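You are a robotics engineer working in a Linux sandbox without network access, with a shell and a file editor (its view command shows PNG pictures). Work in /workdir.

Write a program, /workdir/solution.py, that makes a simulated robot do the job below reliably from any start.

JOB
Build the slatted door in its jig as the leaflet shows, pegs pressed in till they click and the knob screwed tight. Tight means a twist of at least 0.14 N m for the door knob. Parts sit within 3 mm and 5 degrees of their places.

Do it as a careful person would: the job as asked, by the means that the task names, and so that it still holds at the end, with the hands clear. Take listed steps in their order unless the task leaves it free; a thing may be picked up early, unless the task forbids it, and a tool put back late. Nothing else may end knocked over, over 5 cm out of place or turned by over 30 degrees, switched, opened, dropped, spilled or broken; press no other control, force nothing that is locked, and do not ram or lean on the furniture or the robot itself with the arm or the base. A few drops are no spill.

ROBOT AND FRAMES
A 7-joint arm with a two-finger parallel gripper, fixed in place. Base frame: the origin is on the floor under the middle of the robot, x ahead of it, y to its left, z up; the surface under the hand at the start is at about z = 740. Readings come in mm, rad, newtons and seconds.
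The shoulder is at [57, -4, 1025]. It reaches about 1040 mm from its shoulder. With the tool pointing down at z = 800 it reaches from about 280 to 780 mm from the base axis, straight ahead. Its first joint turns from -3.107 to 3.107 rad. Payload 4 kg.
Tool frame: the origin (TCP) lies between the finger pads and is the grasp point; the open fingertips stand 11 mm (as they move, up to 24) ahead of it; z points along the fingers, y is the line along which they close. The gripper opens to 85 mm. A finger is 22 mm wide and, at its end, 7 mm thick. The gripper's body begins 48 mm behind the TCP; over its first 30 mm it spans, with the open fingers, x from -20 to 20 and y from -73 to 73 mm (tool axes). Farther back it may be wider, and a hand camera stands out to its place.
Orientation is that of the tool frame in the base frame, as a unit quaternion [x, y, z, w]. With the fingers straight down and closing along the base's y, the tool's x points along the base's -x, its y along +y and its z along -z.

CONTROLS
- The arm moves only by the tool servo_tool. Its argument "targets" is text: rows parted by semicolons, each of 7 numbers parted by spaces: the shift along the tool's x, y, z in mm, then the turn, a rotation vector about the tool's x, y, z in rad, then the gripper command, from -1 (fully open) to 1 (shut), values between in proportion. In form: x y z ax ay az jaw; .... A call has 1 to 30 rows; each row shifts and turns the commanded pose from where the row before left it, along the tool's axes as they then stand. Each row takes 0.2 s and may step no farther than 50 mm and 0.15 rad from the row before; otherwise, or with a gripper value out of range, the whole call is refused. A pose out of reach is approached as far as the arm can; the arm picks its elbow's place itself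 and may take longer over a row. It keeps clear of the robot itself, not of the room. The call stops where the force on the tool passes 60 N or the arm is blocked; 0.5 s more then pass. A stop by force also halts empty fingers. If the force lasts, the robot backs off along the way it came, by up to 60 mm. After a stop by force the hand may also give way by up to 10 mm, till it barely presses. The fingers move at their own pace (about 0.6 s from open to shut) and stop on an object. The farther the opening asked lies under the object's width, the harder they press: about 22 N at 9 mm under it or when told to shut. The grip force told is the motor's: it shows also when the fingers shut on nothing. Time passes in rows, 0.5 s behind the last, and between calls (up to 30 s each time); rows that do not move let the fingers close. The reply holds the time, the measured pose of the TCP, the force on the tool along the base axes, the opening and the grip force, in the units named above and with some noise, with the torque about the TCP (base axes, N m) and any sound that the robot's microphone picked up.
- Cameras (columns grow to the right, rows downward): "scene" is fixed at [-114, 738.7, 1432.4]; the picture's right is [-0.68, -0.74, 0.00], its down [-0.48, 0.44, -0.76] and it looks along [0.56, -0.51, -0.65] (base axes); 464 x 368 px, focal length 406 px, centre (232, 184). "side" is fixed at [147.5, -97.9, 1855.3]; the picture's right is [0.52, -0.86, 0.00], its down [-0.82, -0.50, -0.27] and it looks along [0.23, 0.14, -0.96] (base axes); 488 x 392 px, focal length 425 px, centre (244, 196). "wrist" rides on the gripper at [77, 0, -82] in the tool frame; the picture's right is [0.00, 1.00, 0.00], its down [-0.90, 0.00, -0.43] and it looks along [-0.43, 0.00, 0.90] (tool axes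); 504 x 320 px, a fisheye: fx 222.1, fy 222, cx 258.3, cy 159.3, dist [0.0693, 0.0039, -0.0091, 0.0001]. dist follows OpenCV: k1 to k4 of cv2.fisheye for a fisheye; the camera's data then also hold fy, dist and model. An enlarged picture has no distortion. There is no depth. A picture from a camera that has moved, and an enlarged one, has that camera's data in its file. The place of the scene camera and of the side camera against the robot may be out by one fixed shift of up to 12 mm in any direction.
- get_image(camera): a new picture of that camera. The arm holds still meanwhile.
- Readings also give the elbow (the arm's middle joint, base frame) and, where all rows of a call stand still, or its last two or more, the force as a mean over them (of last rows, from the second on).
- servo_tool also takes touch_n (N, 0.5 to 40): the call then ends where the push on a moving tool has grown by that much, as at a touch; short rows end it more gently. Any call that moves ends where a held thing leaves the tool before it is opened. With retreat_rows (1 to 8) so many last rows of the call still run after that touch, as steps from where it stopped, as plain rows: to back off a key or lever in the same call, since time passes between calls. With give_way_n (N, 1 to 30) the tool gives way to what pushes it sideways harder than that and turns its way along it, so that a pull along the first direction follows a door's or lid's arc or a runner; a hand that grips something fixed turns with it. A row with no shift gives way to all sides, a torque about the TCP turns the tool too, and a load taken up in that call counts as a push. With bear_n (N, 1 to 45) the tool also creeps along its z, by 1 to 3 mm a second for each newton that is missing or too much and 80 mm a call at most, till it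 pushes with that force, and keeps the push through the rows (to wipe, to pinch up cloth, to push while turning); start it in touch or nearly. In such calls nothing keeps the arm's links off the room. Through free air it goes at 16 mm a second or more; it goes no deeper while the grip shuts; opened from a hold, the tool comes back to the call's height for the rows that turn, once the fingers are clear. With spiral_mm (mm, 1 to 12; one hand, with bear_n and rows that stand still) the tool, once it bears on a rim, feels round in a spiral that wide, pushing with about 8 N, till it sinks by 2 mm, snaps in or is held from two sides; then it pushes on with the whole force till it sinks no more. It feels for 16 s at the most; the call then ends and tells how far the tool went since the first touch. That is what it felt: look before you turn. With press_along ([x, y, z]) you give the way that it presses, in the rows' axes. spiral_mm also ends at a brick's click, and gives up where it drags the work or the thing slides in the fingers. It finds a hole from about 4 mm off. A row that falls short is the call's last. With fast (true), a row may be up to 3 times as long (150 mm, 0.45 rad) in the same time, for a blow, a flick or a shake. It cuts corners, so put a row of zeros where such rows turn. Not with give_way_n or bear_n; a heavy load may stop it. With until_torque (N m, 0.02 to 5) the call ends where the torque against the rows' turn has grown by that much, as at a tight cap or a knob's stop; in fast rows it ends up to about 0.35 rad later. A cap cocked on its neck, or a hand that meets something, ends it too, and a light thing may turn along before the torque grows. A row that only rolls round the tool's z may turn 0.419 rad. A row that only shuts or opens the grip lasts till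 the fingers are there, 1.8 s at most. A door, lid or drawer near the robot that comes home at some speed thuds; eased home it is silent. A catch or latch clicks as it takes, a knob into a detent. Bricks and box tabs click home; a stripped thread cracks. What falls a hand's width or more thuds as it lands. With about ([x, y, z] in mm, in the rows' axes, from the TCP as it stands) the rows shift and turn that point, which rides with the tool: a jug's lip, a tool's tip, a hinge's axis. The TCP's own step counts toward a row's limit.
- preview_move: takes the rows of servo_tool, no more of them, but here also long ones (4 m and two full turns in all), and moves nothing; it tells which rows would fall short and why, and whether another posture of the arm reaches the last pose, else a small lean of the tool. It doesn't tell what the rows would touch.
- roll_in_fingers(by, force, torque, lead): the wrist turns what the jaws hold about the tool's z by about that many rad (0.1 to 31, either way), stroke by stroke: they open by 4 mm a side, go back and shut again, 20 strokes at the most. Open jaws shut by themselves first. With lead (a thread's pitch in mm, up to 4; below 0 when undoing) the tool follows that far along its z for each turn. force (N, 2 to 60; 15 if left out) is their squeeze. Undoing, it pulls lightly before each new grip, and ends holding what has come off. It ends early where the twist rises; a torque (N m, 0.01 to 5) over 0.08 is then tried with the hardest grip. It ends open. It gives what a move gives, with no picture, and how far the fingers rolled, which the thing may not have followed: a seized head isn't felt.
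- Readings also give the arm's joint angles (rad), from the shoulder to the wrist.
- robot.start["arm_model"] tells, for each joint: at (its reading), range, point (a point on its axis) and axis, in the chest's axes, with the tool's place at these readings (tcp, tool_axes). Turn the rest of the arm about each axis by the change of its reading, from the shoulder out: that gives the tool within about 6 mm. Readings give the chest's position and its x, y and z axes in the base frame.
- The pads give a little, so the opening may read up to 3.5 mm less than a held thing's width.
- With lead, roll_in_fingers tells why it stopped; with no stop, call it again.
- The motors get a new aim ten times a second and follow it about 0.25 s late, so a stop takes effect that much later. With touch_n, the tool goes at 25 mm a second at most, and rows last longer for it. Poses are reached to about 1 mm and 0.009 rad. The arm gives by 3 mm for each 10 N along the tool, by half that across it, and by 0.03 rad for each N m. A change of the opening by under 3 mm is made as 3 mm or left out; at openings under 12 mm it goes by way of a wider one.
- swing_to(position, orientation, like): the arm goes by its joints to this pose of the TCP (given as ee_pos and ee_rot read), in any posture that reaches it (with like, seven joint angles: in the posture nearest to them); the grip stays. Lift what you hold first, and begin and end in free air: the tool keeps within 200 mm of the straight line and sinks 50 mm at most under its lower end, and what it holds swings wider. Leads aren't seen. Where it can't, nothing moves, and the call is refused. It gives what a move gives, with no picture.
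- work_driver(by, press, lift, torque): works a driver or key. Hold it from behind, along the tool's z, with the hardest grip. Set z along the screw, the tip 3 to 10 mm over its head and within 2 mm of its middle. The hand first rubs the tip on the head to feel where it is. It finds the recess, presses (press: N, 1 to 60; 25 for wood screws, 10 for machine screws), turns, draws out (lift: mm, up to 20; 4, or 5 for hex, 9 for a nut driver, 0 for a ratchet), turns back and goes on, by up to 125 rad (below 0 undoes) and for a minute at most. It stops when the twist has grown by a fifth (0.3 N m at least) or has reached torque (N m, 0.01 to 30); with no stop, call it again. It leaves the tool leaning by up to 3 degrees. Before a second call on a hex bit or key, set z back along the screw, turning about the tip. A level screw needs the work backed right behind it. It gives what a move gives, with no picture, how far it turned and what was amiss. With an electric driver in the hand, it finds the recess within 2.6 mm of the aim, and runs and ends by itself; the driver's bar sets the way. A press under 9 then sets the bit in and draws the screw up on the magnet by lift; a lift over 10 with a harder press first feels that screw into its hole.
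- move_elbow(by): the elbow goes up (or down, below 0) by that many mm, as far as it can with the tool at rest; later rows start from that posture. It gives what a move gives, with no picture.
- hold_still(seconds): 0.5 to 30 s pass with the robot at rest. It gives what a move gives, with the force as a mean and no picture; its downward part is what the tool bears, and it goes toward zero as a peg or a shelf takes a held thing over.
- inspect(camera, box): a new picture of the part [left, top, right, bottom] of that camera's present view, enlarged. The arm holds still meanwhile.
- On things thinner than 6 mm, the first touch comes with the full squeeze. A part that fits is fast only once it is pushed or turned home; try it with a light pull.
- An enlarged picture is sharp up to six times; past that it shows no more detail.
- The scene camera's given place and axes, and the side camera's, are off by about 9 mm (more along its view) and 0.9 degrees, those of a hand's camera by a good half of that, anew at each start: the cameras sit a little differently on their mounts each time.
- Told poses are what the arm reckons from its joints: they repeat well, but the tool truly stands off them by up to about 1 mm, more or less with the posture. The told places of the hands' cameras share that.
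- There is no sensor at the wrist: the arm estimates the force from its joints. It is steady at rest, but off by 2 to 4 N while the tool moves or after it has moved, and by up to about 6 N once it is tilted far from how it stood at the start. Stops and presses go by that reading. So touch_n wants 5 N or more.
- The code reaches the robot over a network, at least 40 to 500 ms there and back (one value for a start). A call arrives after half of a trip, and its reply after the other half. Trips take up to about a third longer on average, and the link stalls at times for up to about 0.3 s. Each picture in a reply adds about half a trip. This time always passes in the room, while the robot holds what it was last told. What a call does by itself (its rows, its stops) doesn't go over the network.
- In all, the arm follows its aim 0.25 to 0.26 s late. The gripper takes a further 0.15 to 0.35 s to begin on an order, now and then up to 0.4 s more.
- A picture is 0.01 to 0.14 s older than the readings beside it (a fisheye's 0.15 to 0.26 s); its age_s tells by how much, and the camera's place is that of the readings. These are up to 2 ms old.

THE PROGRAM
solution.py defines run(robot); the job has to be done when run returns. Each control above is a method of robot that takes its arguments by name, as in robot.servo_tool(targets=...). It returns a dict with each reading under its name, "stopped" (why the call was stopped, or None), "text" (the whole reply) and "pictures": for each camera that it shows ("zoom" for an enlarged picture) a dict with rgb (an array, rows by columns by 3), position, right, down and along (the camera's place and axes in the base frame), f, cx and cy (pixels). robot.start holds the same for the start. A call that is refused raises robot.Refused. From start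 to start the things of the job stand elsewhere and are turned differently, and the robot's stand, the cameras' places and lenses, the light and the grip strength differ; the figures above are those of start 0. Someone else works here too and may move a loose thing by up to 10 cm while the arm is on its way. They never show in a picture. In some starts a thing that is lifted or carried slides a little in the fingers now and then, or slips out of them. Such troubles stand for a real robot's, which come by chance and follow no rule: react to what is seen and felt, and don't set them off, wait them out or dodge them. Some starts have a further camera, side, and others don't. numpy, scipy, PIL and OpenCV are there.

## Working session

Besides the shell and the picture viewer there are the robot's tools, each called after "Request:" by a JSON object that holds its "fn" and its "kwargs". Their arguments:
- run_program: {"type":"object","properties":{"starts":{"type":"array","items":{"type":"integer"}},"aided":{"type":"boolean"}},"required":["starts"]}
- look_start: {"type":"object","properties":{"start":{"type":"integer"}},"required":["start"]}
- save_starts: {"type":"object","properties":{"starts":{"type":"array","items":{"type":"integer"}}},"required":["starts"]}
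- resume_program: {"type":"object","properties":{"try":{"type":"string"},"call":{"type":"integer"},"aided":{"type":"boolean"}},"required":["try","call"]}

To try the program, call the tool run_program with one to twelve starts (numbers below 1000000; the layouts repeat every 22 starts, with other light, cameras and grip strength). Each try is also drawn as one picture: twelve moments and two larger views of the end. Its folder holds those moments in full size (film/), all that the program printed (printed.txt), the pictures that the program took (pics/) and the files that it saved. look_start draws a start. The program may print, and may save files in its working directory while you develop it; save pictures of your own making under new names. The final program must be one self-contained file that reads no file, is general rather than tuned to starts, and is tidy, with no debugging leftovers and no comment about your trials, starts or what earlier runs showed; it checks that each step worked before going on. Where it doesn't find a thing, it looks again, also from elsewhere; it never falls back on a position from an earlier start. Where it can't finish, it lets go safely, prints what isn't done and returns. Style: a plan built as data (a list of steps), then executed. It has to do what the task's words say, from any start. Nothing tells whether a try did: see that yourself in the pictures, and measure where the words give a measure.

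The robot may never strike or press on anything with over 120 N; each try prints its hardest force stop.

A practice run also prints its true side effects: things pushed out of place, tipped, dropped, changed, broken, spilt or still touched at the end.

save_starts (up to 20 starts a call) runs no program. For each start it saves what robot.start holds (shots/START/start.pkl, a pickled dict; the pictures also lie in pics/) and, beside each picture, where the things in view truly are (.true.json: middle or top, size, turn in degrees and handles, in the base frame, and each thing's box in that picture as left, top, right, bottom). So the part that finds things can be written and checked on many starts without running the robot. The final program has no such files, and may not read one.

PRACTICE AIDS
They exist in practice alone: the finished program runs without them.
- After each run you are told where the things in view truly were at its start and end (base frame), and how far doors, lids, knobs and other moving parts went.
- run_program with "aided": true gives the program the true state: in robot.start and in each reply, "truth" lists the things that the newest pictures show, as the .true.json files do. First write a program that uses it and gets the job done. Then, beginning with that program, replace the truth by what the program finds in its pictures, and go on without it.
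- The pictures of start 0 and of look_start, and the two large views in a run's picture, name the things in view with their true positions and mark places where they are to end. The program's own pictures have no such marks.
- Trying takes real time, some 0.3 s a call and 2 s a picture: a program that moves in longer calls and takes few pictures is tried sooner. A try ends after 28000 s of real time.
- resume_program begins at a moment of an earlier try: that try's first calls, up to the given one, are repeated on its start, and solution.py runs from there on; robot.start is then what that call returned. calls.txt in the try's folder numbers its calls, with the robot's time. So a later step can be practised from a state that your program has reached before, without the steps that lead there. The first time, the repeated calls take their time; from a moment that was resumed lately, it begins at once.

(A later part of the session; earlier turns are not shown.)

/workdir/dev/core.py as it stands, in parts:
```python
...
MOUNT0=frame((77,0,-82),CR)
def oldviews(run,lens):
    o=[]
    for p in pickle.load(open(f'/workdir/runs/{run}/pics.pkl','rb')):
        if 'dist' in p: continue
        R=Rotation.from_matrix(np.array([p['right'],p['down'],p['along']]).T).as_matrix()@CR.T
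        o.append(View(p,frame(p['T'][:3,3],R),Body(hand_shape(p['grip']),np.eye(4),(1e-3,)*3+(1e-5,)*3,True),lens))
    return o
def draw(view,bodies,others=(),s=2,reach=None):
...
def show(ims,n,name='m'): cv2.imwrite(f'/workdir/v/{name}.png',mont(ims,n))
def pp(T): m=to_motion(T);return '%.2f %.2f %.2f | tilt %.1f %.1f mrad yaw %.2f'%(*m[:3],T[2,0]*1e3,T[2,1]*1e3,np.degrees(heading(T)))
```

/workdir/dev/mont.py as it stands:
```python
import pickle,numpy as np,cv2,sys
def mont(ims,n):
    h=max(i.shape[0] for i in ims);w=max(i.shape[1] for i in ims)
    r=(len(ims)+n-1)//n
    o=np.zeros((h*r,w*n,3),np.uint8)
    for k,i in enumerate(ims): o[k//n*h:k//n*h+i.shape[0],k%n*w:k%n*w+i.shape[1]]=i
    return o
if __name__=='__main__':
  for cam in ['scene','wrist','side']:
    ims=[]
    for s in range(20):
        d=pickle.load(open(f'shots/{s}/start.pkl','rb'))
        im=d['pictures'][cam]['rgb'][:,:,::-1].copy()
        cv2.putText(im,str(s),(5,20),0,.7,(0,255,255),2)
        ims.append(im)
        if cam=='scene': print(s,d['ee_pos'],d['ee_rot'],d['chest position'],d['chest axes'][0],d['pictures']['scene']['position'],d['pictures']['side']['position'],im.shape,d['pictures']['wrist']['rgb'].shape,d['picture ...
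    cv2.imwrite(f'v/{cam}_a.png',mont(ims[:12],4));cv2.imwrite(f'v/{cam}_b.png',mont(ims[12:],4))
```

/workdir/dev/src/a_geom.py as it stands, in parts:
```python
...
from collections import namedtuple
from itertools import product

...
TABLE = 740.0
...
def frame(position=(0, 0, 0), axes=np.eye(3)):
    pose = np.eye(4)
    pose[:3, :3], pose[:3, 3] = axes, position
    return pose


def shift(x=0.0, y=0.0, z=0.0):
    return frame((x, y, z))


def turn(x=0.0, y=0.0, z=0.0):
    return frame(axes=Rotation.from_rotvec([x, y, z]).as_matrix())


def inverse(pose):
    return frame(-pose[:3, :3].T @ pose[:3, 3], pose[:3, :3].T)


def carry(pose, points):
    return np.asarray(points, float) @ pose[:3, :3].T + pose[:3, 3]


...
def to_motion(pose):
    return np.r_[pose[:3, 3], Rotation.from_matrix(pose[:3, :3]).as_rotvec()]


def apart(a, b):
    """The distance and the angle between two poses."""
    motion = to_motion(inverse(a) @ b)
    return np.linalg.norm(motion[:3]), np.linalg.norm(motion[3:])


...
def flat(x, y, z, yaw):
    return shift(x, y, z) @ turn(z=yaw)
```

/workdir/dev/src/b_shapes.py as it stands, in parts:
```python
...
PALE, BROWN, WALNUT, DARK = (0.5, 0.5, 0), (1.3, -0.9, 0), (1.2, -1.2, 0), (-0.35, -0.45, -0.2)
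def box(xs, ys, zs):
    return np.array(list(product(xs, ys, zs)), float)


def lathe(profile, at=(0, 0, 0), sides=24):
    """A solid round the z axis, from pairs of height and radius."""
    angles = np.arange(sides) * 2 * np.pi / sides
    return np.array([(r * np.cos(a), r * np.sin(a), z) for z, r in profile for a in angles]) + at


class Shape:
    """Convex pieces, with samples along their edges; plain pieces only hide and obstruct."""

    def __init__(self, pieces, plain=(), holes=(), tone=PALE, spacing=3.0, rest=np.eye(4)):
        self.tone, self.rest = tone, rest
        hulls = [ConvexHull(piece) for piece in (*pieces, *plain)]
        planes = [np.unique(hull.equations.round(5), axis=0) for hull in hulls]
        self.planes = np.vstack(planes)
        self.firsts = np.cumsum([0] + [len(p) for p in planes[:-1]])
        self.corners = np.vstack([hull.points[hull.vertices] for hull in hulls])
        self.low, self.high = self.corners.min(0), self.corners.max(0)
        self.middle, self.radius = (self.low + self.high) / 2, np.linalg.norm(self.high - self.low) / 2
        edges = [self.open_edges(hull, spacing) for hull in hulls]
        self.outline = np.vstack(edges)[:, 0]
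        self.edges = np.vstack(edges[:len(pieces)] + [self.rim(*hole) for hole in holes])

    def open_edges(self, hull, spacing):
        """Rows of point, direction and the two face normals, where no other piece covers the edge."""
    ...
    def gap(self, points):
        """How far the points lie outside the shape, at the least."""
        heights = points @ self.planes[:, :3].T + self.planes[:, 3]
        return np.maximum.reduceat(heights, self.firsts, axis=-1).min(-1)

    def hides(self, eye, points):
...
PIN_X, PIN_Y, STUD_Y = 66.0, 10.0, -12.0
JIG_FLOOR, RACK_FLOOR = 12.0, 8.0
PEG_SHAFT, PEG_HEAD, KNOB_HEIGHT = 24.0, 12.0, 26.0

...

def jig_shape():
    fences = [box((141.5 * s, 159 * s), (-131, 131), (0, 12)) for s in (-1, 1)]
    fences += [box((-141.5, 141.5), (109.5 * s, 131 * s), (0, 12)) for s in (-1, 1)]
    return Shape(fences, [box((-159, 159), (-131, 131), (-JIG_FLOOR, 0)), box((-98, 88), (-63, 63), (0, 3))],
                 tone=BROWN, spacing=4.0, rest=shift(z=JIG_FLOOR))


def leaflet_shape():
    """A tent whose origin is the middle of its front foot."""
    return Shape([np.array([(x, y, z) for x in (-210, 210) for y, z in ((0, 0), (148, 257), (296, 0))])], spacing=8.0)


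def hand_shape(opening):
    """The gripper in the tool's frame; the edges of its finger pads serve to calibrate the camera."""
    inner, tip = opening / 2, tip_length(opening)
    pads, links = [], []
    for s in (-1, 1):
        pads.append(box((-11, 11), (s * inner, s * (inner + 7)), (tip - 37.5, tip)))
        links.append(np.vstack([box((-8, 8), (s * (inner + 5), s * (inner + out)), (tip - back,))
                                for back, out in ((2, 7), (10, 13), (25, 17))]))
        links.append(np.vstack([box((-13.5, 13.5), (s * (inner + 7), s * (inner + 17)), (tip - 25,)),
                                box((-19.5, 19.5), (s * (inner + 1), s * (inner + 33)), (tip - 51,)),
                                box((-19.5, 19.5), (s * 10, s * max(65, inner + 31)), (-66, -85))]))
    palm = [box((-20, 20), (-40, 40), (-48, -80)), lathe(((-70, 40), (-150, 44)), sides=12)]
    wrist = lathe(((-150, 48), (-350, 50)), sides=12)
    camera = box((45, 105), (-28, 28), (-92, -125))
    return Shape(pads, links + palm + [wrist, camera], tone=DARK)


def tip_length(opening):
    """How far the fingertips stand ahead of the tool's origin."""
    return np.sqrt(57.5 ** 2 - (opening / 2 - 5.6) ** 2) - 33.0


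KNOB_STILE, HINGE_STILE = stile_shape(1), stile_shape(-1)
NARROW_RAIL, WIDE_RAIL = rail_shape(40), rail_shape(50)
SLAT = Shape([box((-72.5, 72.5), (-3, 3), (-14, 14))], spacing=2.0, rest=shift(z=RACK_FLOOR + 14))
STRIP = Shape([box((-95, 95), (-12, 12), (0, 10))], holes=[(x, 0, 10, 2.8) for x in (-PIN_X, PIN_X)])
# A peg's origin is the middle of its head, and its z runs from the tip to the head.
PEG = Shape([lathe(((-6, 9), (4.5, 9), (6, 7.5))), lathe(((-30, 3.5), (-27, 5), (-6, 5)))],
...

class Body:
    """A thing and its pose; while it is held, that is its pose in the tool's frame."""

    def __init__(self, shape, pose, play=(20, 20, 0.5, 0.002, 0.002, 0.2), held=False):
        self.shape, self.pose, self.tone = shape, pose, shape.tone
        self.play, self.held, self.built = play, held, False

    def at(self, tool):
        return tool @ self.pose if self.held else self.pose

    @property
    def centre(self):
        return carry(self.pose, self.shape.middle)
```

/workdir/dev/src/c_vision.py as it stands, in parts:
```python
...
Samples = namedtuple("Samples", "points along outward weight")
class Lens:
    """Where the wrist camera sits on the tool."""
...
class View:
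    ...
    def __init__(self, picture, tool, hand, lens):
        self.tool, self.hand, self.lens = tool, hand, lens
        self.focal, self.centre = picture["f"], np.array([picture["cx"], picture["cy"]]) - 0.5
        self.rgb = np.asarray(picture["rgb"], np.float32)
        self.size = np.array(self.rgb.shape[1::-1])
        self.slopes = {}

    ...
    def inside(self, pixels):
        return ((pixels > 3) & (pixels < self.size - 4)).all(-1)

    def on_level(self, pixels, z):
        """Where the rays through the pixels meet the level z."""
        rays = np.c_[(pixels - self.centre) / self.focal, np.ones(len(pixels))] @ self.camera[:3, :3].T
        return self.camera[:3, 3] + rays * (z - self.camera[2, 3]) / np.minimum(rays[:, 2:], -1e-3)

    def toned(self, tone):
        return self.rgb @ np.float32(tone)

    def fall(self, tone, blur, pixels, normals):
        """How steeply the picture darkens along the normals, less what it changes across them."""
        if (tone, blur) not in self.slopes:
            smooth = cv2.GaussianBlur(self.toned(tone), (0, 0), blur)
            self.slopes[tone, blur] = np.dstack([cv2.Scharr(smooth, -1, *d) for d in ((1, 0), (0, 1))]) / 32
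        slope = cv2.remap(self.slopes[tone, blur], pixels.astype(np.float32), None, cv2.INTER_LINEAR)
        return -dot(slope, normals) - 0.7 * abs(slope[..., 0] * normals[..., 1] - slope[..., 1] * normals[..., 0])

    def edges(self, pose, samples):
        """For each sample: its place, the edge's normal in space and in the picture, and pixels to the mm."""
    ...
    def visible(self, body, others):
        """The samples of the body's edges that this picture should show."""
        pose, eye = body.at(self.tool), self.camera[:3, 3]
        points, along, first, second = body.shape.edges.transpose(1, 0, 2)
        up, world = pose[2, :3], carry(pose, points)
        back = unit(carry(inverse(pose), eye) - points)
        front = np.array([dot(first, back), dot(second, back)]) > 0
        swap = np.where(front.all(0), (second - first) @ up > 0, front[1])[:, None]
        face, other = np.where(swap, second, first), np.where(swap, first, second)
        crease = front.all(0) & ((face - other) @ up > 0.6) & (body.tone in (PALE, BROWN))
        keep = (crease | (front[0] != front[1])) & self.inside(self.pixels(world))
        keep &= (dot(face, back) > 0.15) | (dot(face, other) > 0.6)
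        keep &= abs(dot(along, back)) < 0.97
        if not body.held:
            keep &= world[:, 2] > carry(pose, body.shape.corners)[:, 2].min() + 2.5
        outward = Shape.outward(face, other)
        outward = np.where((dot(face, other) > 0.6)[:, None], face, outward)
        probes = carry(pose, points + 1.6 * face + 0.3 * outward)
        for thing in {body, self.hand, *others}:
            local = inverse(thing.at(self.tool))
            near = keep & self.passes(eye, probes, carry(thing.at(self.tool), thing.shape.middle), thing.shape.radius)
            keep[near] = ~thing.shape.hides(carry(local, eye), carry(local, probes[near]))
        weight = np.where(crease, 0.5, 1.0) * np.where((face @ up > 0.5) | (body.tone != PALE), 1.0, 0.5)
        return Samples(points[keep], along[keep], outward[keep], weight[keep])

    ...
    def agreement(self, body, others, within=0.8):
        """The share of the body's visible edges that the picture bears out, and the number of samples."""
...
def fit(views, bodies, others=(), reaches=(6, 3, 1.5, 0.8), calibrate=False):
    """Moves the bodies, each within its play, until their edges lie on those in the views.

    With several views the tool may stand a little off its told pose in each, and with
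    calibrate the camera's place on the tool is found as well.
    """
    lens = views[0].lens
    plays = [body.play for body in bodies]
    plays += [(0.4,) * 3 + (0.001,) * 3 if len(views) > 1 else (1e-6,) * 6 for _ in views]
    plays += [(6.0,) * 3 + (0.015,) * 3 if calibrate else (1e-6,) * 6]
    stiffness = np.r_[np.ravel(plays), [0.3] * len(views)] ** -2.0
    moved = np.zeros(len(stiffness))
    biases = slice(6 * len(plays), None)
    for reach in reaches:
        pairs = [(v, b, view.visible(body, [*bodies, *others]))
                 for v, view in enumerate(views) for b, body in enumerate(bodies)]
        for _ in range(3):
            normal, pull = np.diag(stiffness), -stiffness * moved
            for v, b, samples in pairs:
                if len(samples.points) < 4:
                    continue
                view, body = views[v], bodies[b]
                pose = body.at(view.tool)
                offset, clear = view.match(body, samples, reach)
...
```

View /workdir/v/m.png

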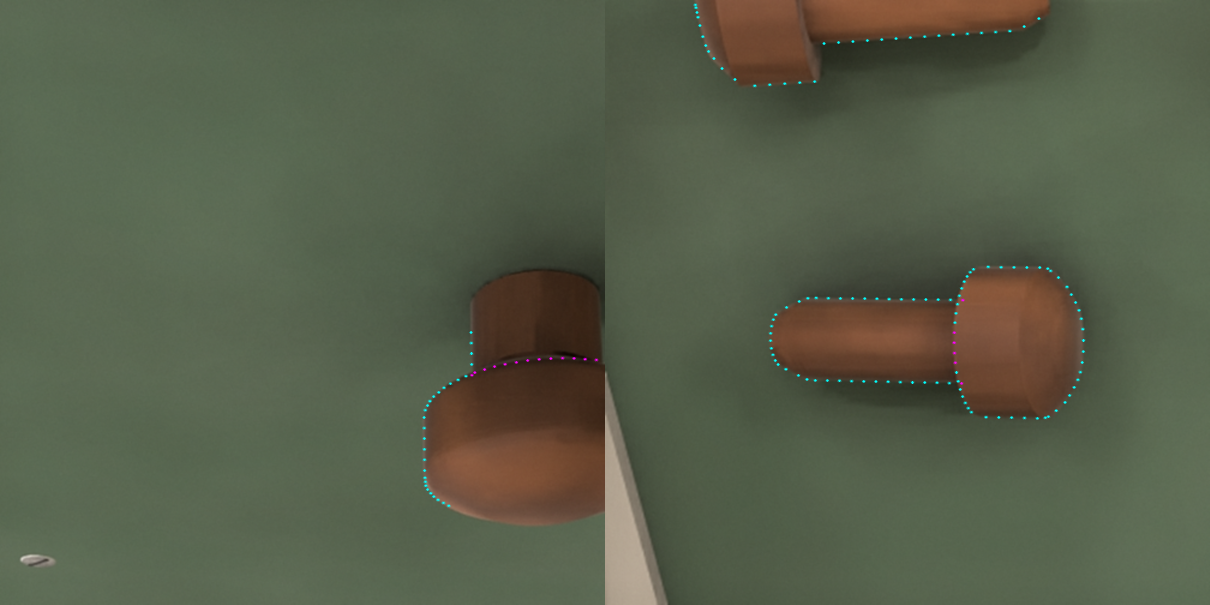

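```bash
cd /workdir && python3 - <<'E'
import re
p='dev/src/b_shapes.py';s=open(p).read()
s=s.replace('''class Shape:
    """Convex pieces, with samples along their edges; plain pieces only hide and obstruct."""
''','''def dome(z, radius, height):
    return [(z + height * (1 - share ** 2), radius * share) for share in (1, 0.85, 0.68, 0.5, 0.3, 0.1)]


class Shape:
    """Convex pieces, with samples along their edges; plain pieces only hide and obstruct."""
''')
a=s.index('def jig_shape');b=s.index('def tip_length')
s=s[:a]+'''def jig_shape():
    fences = [box((142 * s, 158.8 * s), (-130, 130), (0, FENCE)) for s in (-1, 1)]
    fences += [box((-142, 142), (110 * s, 130 * s), (0, FENCE)) for s in (-1, 1)]
    return Shape(fences, [box((-158.8, 158.8), (-130, 130), (-JIG_FLOOR, 0)), box((-98, 88), (-63, 63), (0, 3))],
                 tone=BROWN, spacing=4.0, rest=shift(z=JIG_FLOOR))


@lru_cache(maxsize=None)
def hand_shape(opening):
    """The gripper in the tool's frame, its bulky parts with a margin; the pads' facings are matched."""
    inner, tip = opening / 2, tip_length(opening)
    outline = ((11, 37.5), (11, 6), (10.2, 3.4), (8.2, 1.2), (5.5, 0.5))
    facings, links = [], []
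    for s in (-1, 1):
        facings.append(np.vstack([box((-x, x), (s * inner, s * (inner + 1.4)), (tip - back,)) for x, back in outline]))
        links.append(np.vstack([box((-x, x), (s * (inner + 1.6), s * (inner + 7)), (tip - back,)) for x, back in outline]))
        links.append(np.vstack([box((-7.5, 7.5), (s * (inner + 7), s * (inner + out)), (tip - back,))
                                for back, out in ((6, 9), (10, 13), (34, 15))]))
        links.append(np.vstack([box((-14, 14), (s * (inner + 5), s * (inner + 20)), (tip - 34,)),
                                box((-19.5, 19.5), (s * (inner + 1), s * (inner + 34)), (tip - 48,)),
                                box((-19.5, 19.5), (s * 10, s * max(66, inner + 31)), (-60, -85))]))
    palm = [box((-20, 20), (-40, 40), (-48, -80)), lathe(((-68, 42), (-150, 46)), sides=12)]
    wrist = lathe(((-150, 52), (-360, 56)), sides=12)
    return Shape(facings, links + palm + [wrist, CAMERA_HOUSING], tone=DARK, spacing=1.5)


'''+s[b:]
a=s.index("# A peg's origin");b=s.index('class Body')
s=s[:a]+'''# A peg's origin is the middle of its head's round wall, and its z runs from the tip to the head.
PEG = Shape([lathe([(-4, 9), *dome(4, 9, 3.8)]), lathe(((-PEG_LENGTH, 3.5), (3 - PEG_LENGTH, 5), (-4, 5)))],
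            tone=WALNUT, spacing=1.5, rest=shift(z=9.6) @ turn(y=np.radians(-80)))
KNOB = Shape([lathe(((0, 9.3), (15, 9.3))), lathe([(15, 16), *dome(24, 16, 4)])], tone=WALNUT, spacing=1.5)
BLOCK = Shape([box((-46.5, 46.5), (-41, 41), (0, 20))], holes=[(x, y, 20, 5.2) for x in (-24, 24) for y in (-22, 22)])
RACK = Shape([box((-122, 122), (-38, 38), (0, 18))], tone=BROWN)
LEAFLET = Shape([np.array([(x, y, z) for x in (-211, 211) for y, z in ((0, 0), (151, 260), (195, 0))])], spacing=8.0)
JIG = jig_shape()
CAMERA_HOUSING = box((40, 108), (-30, 30), (-92, -130))


'''+s[b:]
s=s.replace('''JIG_FLOOR, RACK_FLOOR = 12.0, 8.0
PEG_SHAFT, PEG_HEAD, KNOB_HEIGHT = 24.0, 12.0, 26.0''','''JIG_FLOOR, FENCE, RACK_FLOOR = 10.0, 12.0, 8.0
PEG_LENGTH = 28.5''')
s=s.replace('''        self.outline = np.vstack(edges)[:, 0]
''','''        outline = np.vstack(edges)[:, 0]
        cell = np.where(np.linalg.norm(outline, axis=1, keepdims=True) < 60, 4, 12)
        self.outline = outline[np.unique(np.c_[outline // cell, cell], axis=0, return_index=True)[1]]
''')
open(p,'w').write(s)
p='dev/src/a_geom.py';s=open(p).read()
s=s.replace("from itertools","from functools import lru_cache\nfrom itertools");open(p,'w').write(s)
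p='dev/src/c_vision.py';s=open(p).read()
s=s.replace('''            keep &= world[:, 2] > carry(pose, body.shape.corners)[:, 2].min() + 2.5
''','''            keep &= (world[:, 2] > carry(pose, body.shape.corners)[:, 2].min() + 2.5) | (face @ up > 0.4)
''')
s=s.replace('''        weight = np.where(crease''','''        if body.shape.tone == WALNUT:
            beyond = (points + 0.5 * outward - 60 * back)[keep]
            keep[keep] = ~body.shape.hides(carry(inverse(pose), eye), beyond)
        weight = np.where(crease''')
s=s.replace("(0.4,) * 3 + (0.001,) * 3 if len(views) > 1 else (1e-6,) * 6 for","(0.6,) * 3 + (0.0015,) * 3 for")
s=s.replace('''    With several views the tool may stand a little off its told pose in each, and with
    calibrate the camera's place on the tool is found as well.''','''    In each view the tool may stand a little off its told pose, and with calibrate the
    camera's place on the tool is found as well.''')
s=s.replace('''        self.tool, self.hand, self.lens = tool, hand, lens
''','''        self.told, self.tool, self.hand, self.lens = tool, tool, hand, lens
''')
s=s.replace('''    biases = slice(6 * len(plays), None)
''','''    biases = slice(6 * len(plays), None)
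    for view in views:
        view.tool = view.told
''')
open(p,'w').write(s)
E
cat > dev/src/d_find.py <<'E'
# ---------------------------------------------------------------- finding things anew


def upper_samples(shape, rest, count=90):
    """Samples round the faces that look up when the shape rests so."""
    points, along, first, second = shape.edges.transpose(1, 0, 2)
    swap = ((second - first) @ rest[2, :3] > 0)[:, None]
    face, other = np.where(swap, second, first), np.where(swap, first, second)
    keep = (face @ rest[2, :3] > 0.4) & (other @ rest[2, :3] < 0.3)
    lengthwise = abs(along @ rest[0, :3]) > 0.99
    for kind in (lengthwise, ~lengthwise):
        members = np.flatnonzero(keep & kind)
        keep[members] = np.arange(len(members)) % max(1, round(2 * len(members) / count)) == 0
    return Samples(points[keep], along[keep], Shape.outward(face, other)[keep], np.ones(keep.sum()))


def guesses_from_lines(view, shape, rest):
    """Poses in which a long upper edge of the shape lies on a straight edge of the picture."""
    grey = (view.toned(shape.tone) + 60 * (shape.tone != PALE)).clip(0, 255).astype(np.uint8)
    lines = cv2.createLineSegmentDetector().detect(grey)[0]
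    samples = upper_samples(shape, rest)
    points, outward = carry(rest, samples.points), samples.outward @ rest[:3, :3].T
    length = np.ptp(carry(rest, shape.corners)[:, 0])
    guesses = []
    for side in (-1, 1):
        edge = points[np.argmax(side * points[:, 1] + 100 * side * outward[:, 1])]
        for line in [] if lines is None else lines.reshape(-1, 2, 2):
            a, b = view.on_level(line, TABLE + edge[2])
            span = np.linalg.norm(b - a)
            if not 0.14 * length < span < length + 20 or np.linalg.norm(line[1] - line[0]) < 12 or np.hypot(*a[:2]) > 1150:
                continue
            way = np.arctan2(*(b - a)[1::-1]) + np.pi * (side < 0)
            pose = flat(*(a + b)[:2] / 2, TABLE, way) @ shift(y=-edge[1]) @ rest
            slides = np.arange(-8 - (length - span) / 2, 8 + (length - span) / 2, 2.5)
            places, _, normals, _ = view.edges(pose, samples._replace(points=samples.points + slides[:, None, None] * rest[0, :3]))
            pixels = view.pixels(places)
            seen = (view.fall(shape.tone, 1.5, pixels, normals) / 6).clip(-0.3, 1)
            score = np.where(view.inside(pixels), seen, 0.1).mean(1)
            guesses.append((score.max(), pose @ frame(slides[score.argmax()] * rest[0, :3])))
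    poses = []
    for score, pose in sorted(guesses, key=lambda guess: -guess[0]):
        if score > 0.3 and all(gap > 4 or angle > 0.1 for gap, angle in (apart(pose, p) for p in poses)):
            poses.append(pose)
    return poses[:24 if shape is SLAT else 6]


def guesses_from_spots(view, shape, rest, known):
    """Poses that put the shape on a small walnut-coloured spot which no known thing accounts for."""
    red, green, _ = cv2.GaussianBlur(view.rgb, (0, 0), 1.0).transpose(2, 0, 1)
    mask = ((red > 1.22 * green) & (red > green + 8)).astype(np.uint8)
    for body in known:
        corners = carry(body.at(view.tool), body.shape.corners)
        if (carry(inverse(view.camera), corners)[:, 2] > 10).all():
            cv2.fillConvexPoly(mask, cv2.convexHull(view.pixels(corners).astype(np.int32)), 0)
    mask = cv2.morphologyEx(mask, cv2.MORPH_OPEN, np.ones((3, 3), np.uint8))
    _, _, stats, middles = cv2.connectedComponentsWithStats(mask)
    middle = carry(rest, shape.corners.mean(0) / 2 + shape.middle / 2)
    poses = []
    for area, place in zip(stats[1:, cv2.CC_STAT_AREA], view.on_level(middles[1:], TABLE + middle[2])):
        size = area * (carry(inverse(view.camera), place)[2] / view.focal) ** 2
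        if 0.15 < size / shape.radius ** 2 < 3.5 and np.hypot(*place[:2]) < 1150:
            yaws = np.arange(12) * np.pi / 6 if abs(rest[2, 2]) < 0.9 else [0]
            poses += [flat(*place[:2], TABLE, yaw) @ shift(-middle[0], -middle[1]) @ rest for yaw in yaws]
    return poses


def standing(views, body, others, within):
    """How well the views bear out the whole body, from 0 to 1."""
    shares, counts = np.array([view.agreement(body, others, within) for view in views]).T
    whole = 0.1 * len(body.shape.edges) if body.shape.tone == WALNUT else 0.25 * len(body.shape.edges)
    return shares @ counts / max(counts.sum(), 1) * min(1.0, counts.max() / min(whole, 150)) ** 0.5


def overlap(a, b):
    if np.linalg.norm(a.centre - b.centre) > a.shape.radius + b.shape.radius:
        return False
    if {a.shape, b.shape} == {SLAT, RACK}:
        return False
    inner = [(p.shape.outline + 0.3 * (p.shape.middle - p.shape.outline), p, q) for p, q in ((a, b), (b, a))]
    return any((q.shape.gap(carry(inverse(q.pose) @ p.pose, points)) < -1).any() for points, p, q in inner)


def find(views, wanted, known, within=1.0, least=0.6):
    """New bodies for the wanted shapes (a list, with repeats), best matches first."""
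    rated = []
    for shape, view in product(dict.fromkeys(wanted), views):
        rest = shape.rest
        spots = shape.tone == WALNUT
        for pose in guesses_from_spots(view, shape, rest, known) if spots else guesses_from_lines(view, shape, rest):
            body = Body(shape, pose)
            if any(overlap(body, other) for other in known):
                continue
            fit([view], [body], known, (5, 2.5) if spots else (4,))
            if view.agreement(body, known, 1.5 * within)[0] > least - 0.1:
                if not any(b.shape is shape and apart(b.pose, body.pose) < (2, 0) and apart(b.pose, body.pose)[1] < 0.1 for _, b in rated):
                    fit(views, [body], known, (3 * within, 1.5 * within))
                    rated.append((standing(views, body, known, within), body))
    found, wanted = [], list(wanted)
    for score, body in sorted(rated, key=lambda pair: -pair[0]):
        if score > least and body.shape in wanted and not any(overlap(body, other) for other in found):
            body.score = score
            found.append(body)
            wanted.remove(body.shape)
    return found


E
cat >> dev/core.py <<'E'
NAMES={v:k for k,v in list(globals().items()) if isinstance(v,Shape)}
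E
cat > dev/u6.py <<'E'
exec(open('/workdir/dev/core.py').read())
lens=Lens(MOUNT0);V=oldviews(sys.argv[1],lens)[:5]
mm=lambda:print(to_motion(inverse(MOUNT0)@lens.mount)*[1,1,1,1e3,1e3,1e3])
for v in V: v.hand=V[0].hand
t=time.time();fit(V,[V[0].hand],reaches=(12,8,4,2,1),calibrate=True);mm()
big=[KNOB_STILE,HINGE_STILE,NARROW_RAIL,WIDE_RAIL,STRIP,STRIP,JIG,LEAFLET,BLOCK]+[SLAT]*7
B=find(V,big,[],3.0);print(time.time()-t)
for b in B: print(NAMES[b.shape],'%.2f'%b.score,pp(b.pose))
fit(V,B+[V[0].hand],reaches=(8,4,2,1),calibrate=True);mm()
B=find(V,big,[],1.0);print(time.time()-t)
B+=find(V,[RACK],B,1.5,.4);B+=find(V,[PEG]*4+[KNOB],B,1.0);print(time.time()-t)
for b in B: print(NAMES[b.shape],'%.2f'%b.score,pp(b.pose))
show([draw(v,B+[v.hand],s=1.5) for v in V[1:]],2)
E
python3 dev/u6.py 006_start0
```

```text
[  0.71  -6.37  -2.35 -13.72  -4.95 -10.15]Traceback (most recent call last):
  File "/workdir/dev/u6.py", line 7, in <module>
    B=find(V,big,[],3.0);print(time.time()-t)
  File "/workdir/dev/src/d_find.py", line 89, in find
    for pose in guesses_from_spots(view, shape, rest, known) if spots else guesses_from_lines(view, shape, rest):
                                                                           ~~~~~~~~~~~~~~~~~~^^^^^^^^^^^^^^^^^^^
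  File "/workdir/dev/src/d_find.py", line 37, in guesses_from_lines
    seen = (view.fall(shape.tone, 1.5, pixels, normals) / 6).clip(-0.3, 1)
            ~~~~~~~~~^^^^^^^^^^^^^^^^^^^^^^^^^^^^^^^^^^
  File "/workdir/dev/src/c_vision.py", line 47, in fall
    slope = cv2.remap(self.slopes[tone, blur], pixels.astype(np.float32), None, cv2.INTER_LINEAR)
cv2.error: OpenCV(4.12.0) /io/opencv/modules/imgproc/src/imgwarp.cpp:1703: error: (-215:Assertion failed) !_map1.empty() in function 'remap'
```

```bash
cd /workdir && sed -i 's/< span < length + 20/< span < length + 12/' dev/src/d_find.py && python3 dev/u6.py 006_start0
```

```text
[  0.71  -6.37  -2.35 -13.72  -4.95 -10.15]
16.44173502922058
STRIP 1.00 406.14 -254.98 739.90 | tilt -0.1 -0.1 mrad yaw -84.49
SLAT 1.00 628.45 -133.65 761.91 | tilt -0.0 0.0 mrad yaw -179.05
BLOCK 1.00 562.22 460.47 739.53 | tilt 0.2 -1.4 mrad yaw -90.07
SLAT 0.98 629.79 -203.77 761.87 | tilt 0.0 0.0 mrad yaw 0.97
LEAFLET 0.96 596.87 118.67 741.80 | tilt -2.9 -1.9 mrad yaw -88.42
SLAT 0.95 632.06 -308.68 761.72 | tilt -0.1 -0.1 mrad yaw 1.01
[  0.52  -6.31  -2.28 -12.46  -3.27 -10.14]
33.721354484558105
40.11110758781433
BLOCK 0.99 562.99 460.48 739.58 | tilt 0.2 -1.0 mrad yaw -90.08
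SLAT 0.97 630.15 -204.41 761.87 | tilt -0.1 -0.0 mrad yaw -179.04
SLAT 0.95 632.25 -309.46 761.66 | tilt -0.1 0.0 mrad yaw -179.01
LEAFLET 0.69 599.22 117.86 740.54 | tilt 1.2 -1.6 mrad yaw -88.70
RACK 0.58 338.54 8.60 740.10 | tilt -0.2 -0.0 mrad yaw -89.90
PEG 0.92 695.06 502.40 749.56 | tilt 984.8 0.0 mrad yaw 11.05
PEG 0.91 605.25 362.79 749.73 | tilt 984.8 0.0 mrad yaw 90.81
PEG 0.90 677.36 559.86 749.51 | tilt 984.8 0.0 mrad yaw -56.63
KNOB 0.85 364.45 -410.74 740.07 | tilt 0.0 0.0 mrad yaw 1.43
PEG 0.77 646.65 383.62 749.73 | tilt 984.8 -0.0 mrad yaw -84.48
```

View /workdir/v/m.png

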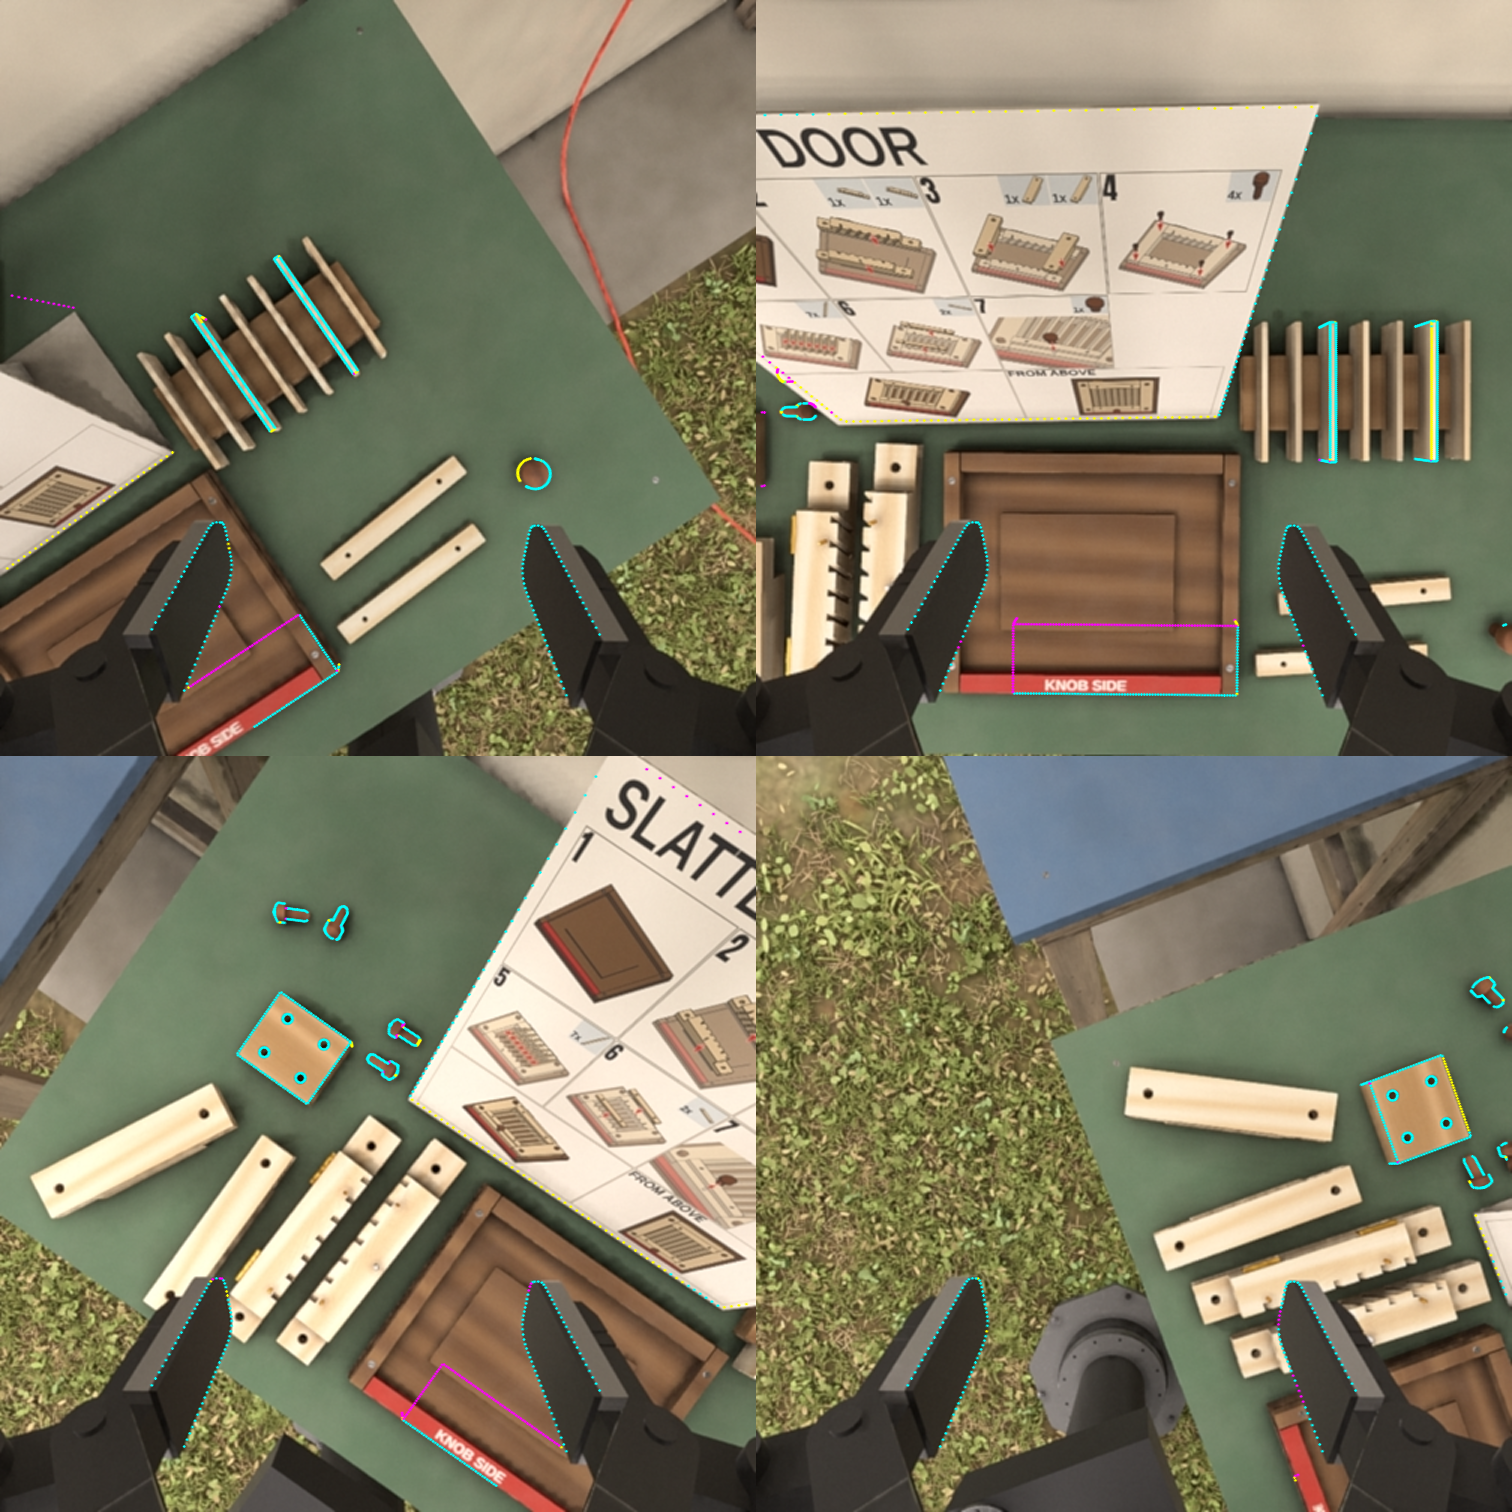

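```bash
cd /workdir && sed -i 's/np.pi \* (side < 0)/np.pi * (side > 0)/' dev/src/d_find.py && python3 dev/u6.py 006_start0; ls runs/007_start1 runs/007_start1/pics | head -30
```

```text
[  0.71  -6.37  -2.35 -13.72  -4.95 -10.15]
27.89891505241394
STRIP 1.00 405.89 -255.12 739.87 | tilt -0.2 -0.1 mrad yaw -84.23
SLAT 1.00 628.44 -133.64 761.93 | tilt 0.0 0.1 mrad yaw 0.95
BLOCK 1.00 562.22 460.47 739.53 | tilt -0.2 1.4 mrad yaw 89.93
NARROW_RAIL 0.99 357.41 413.61 740.26 | tilt -0.9 -0.2 mrad yaw -0.74
STRIP 0.99 334.03 -231.70 739.82 | tilt 0.9 0.1 mrad yaw -85.99
WIDE_RAIL 0.99 372.29 535.51 739.99 | tilt 1.1 -0.3 mrad yaw 152.19
SLAT 0.98 629.27 -168.46 761.85 | tilt -0.1 0.0 mrad yaw 1.09
SLAT 0.98 629.78 -203.77 761.89 | tilt 0.1 0.0 mrad yaw 0.97
JIG 0.97 431.78 45.72 749.61 | tilt -0.3 0.2 mrad yaw -89.90
SLAT 0.97 630.85 -238.83 761.86 | tilt 0.0 -0.0 mrad yaw 1.04
LEAFLET 0.97 596.74 118.51 742.12 | tilt -2.0 -2.2 mrad yaw -88.43
KNOB_STILE 0.96 428.41 265.64 740.21 | tilt 1.0 -0.2 mrad yaw -2.64
SLAT 0.96 632.37 -343.61 761.83 | tilt -0.2 -0.0 mrad yaw 0.91
HINGE_STILE 0.96 408.13 337.28 740.30 | tilt -0.0 0.1 mrad yaw -2.38
SLAT 0.96 631.34 -273.71 761.80 | tilt 0.1 0.0 mrad yaw -178.96
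SLAT 0.95 632.04 -308.67 761.78 | tilt 0.1 0.0 mrad yaw -178.99
[  0.52  -6.49  -2.18 -13.68  -3.13  -9.79]
54.260525941848755
61.25346899032593
SLAT 1.00 628.35 -134.35 761.88 | tilt -0.0 0.1 mrad yaw 0.92
BLOCK 0.99 562.79 460.07 739.55 | tilt 0.3 -1.0 mrad yaw -90.10
SLAT 0.98 629.12 -169.11 761.82 | tilt 0.2 -0.0 mrad yaw -178.94
STRIP 0.98 405.74 -255.64 739.90 | tilt 0.1 0.1 mrad yaw 95.72
NARROW_RAIL 0.98 357.95 413.20 740.12 | tilt 0.5 0.2 mrad yaw 179.22
STRIP 0.97 333.76 -232.46 739.86 | tilt 0.2 -0.0 mrad yaw -86.07
SLAT 0.97 629.72 -204.41 761.89 | tilt 0.0 0.0 mrad yaw 0.94
JIG 0.97 432.00 45.30 749.51 | tilt 0.1 0.6 mrad yaw -89.95
SLAT 0.96 631.11 -274.41 761.80 | tilt -0.0 -0.0 mrad yaw 1.04
SLAT 0.95 632.17 -344.32 761.83 | tilt 0.2 -0.0 mrad yaw -179.11
SLAT 0.95 631.78 -309.38 761.77 | tilt 0.0 0.0 mrad yaw -179.01
HINGE_STILE 0.95 408.61 336.85 740.22 | tilt 0.3 0.0 mrad yaw -2.42
KNOB_STILE 0.95 428.85 265.23 740.17 | tilt 1.2 -0.3 mrad yaw -2.68
SLAT 0.95 630.60 -239.53 761.82 | tilt -0.0 -0.0 mrad yaw 1.01
WIDE_RAIL 0.92 372.95 535.22 739.90 | tilt 0.6 -0.2 mrad yaw 152.19
LEAFLET 0.88 597.12 118.35 741.08 | tilt -1.5 -1.5 mrad yaw -88.41
PEG 0.92 694.68 501.86 749.56 | tilt 984.8 0.0 mrad yaw 11.01
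PEG 0.91 604.97 362.42 749.75 | tilt 984.8 0.0 mrad yaw 90.81
PEG 0.90 677.01 559.28 749.51 | tilt 984.8 0.0 mrad yaw -56.67
KNOB 0.85 364.07 -410.55 740.13 | tilt 0.0 0.0 mrad yaw 1.61
PEG 0.78 646.35 383.17 749.72 | tilt 984.8 -0.0 mrad yaw -84.52
runs/007_start1:
calls.txt
film
film.png
pics
printed.txt
solution.py

runs/007_start1/pics:
000_scene.json
000_scene.png
000_side.json
000_side.png
000_wrist.json
000_wrist.png
```

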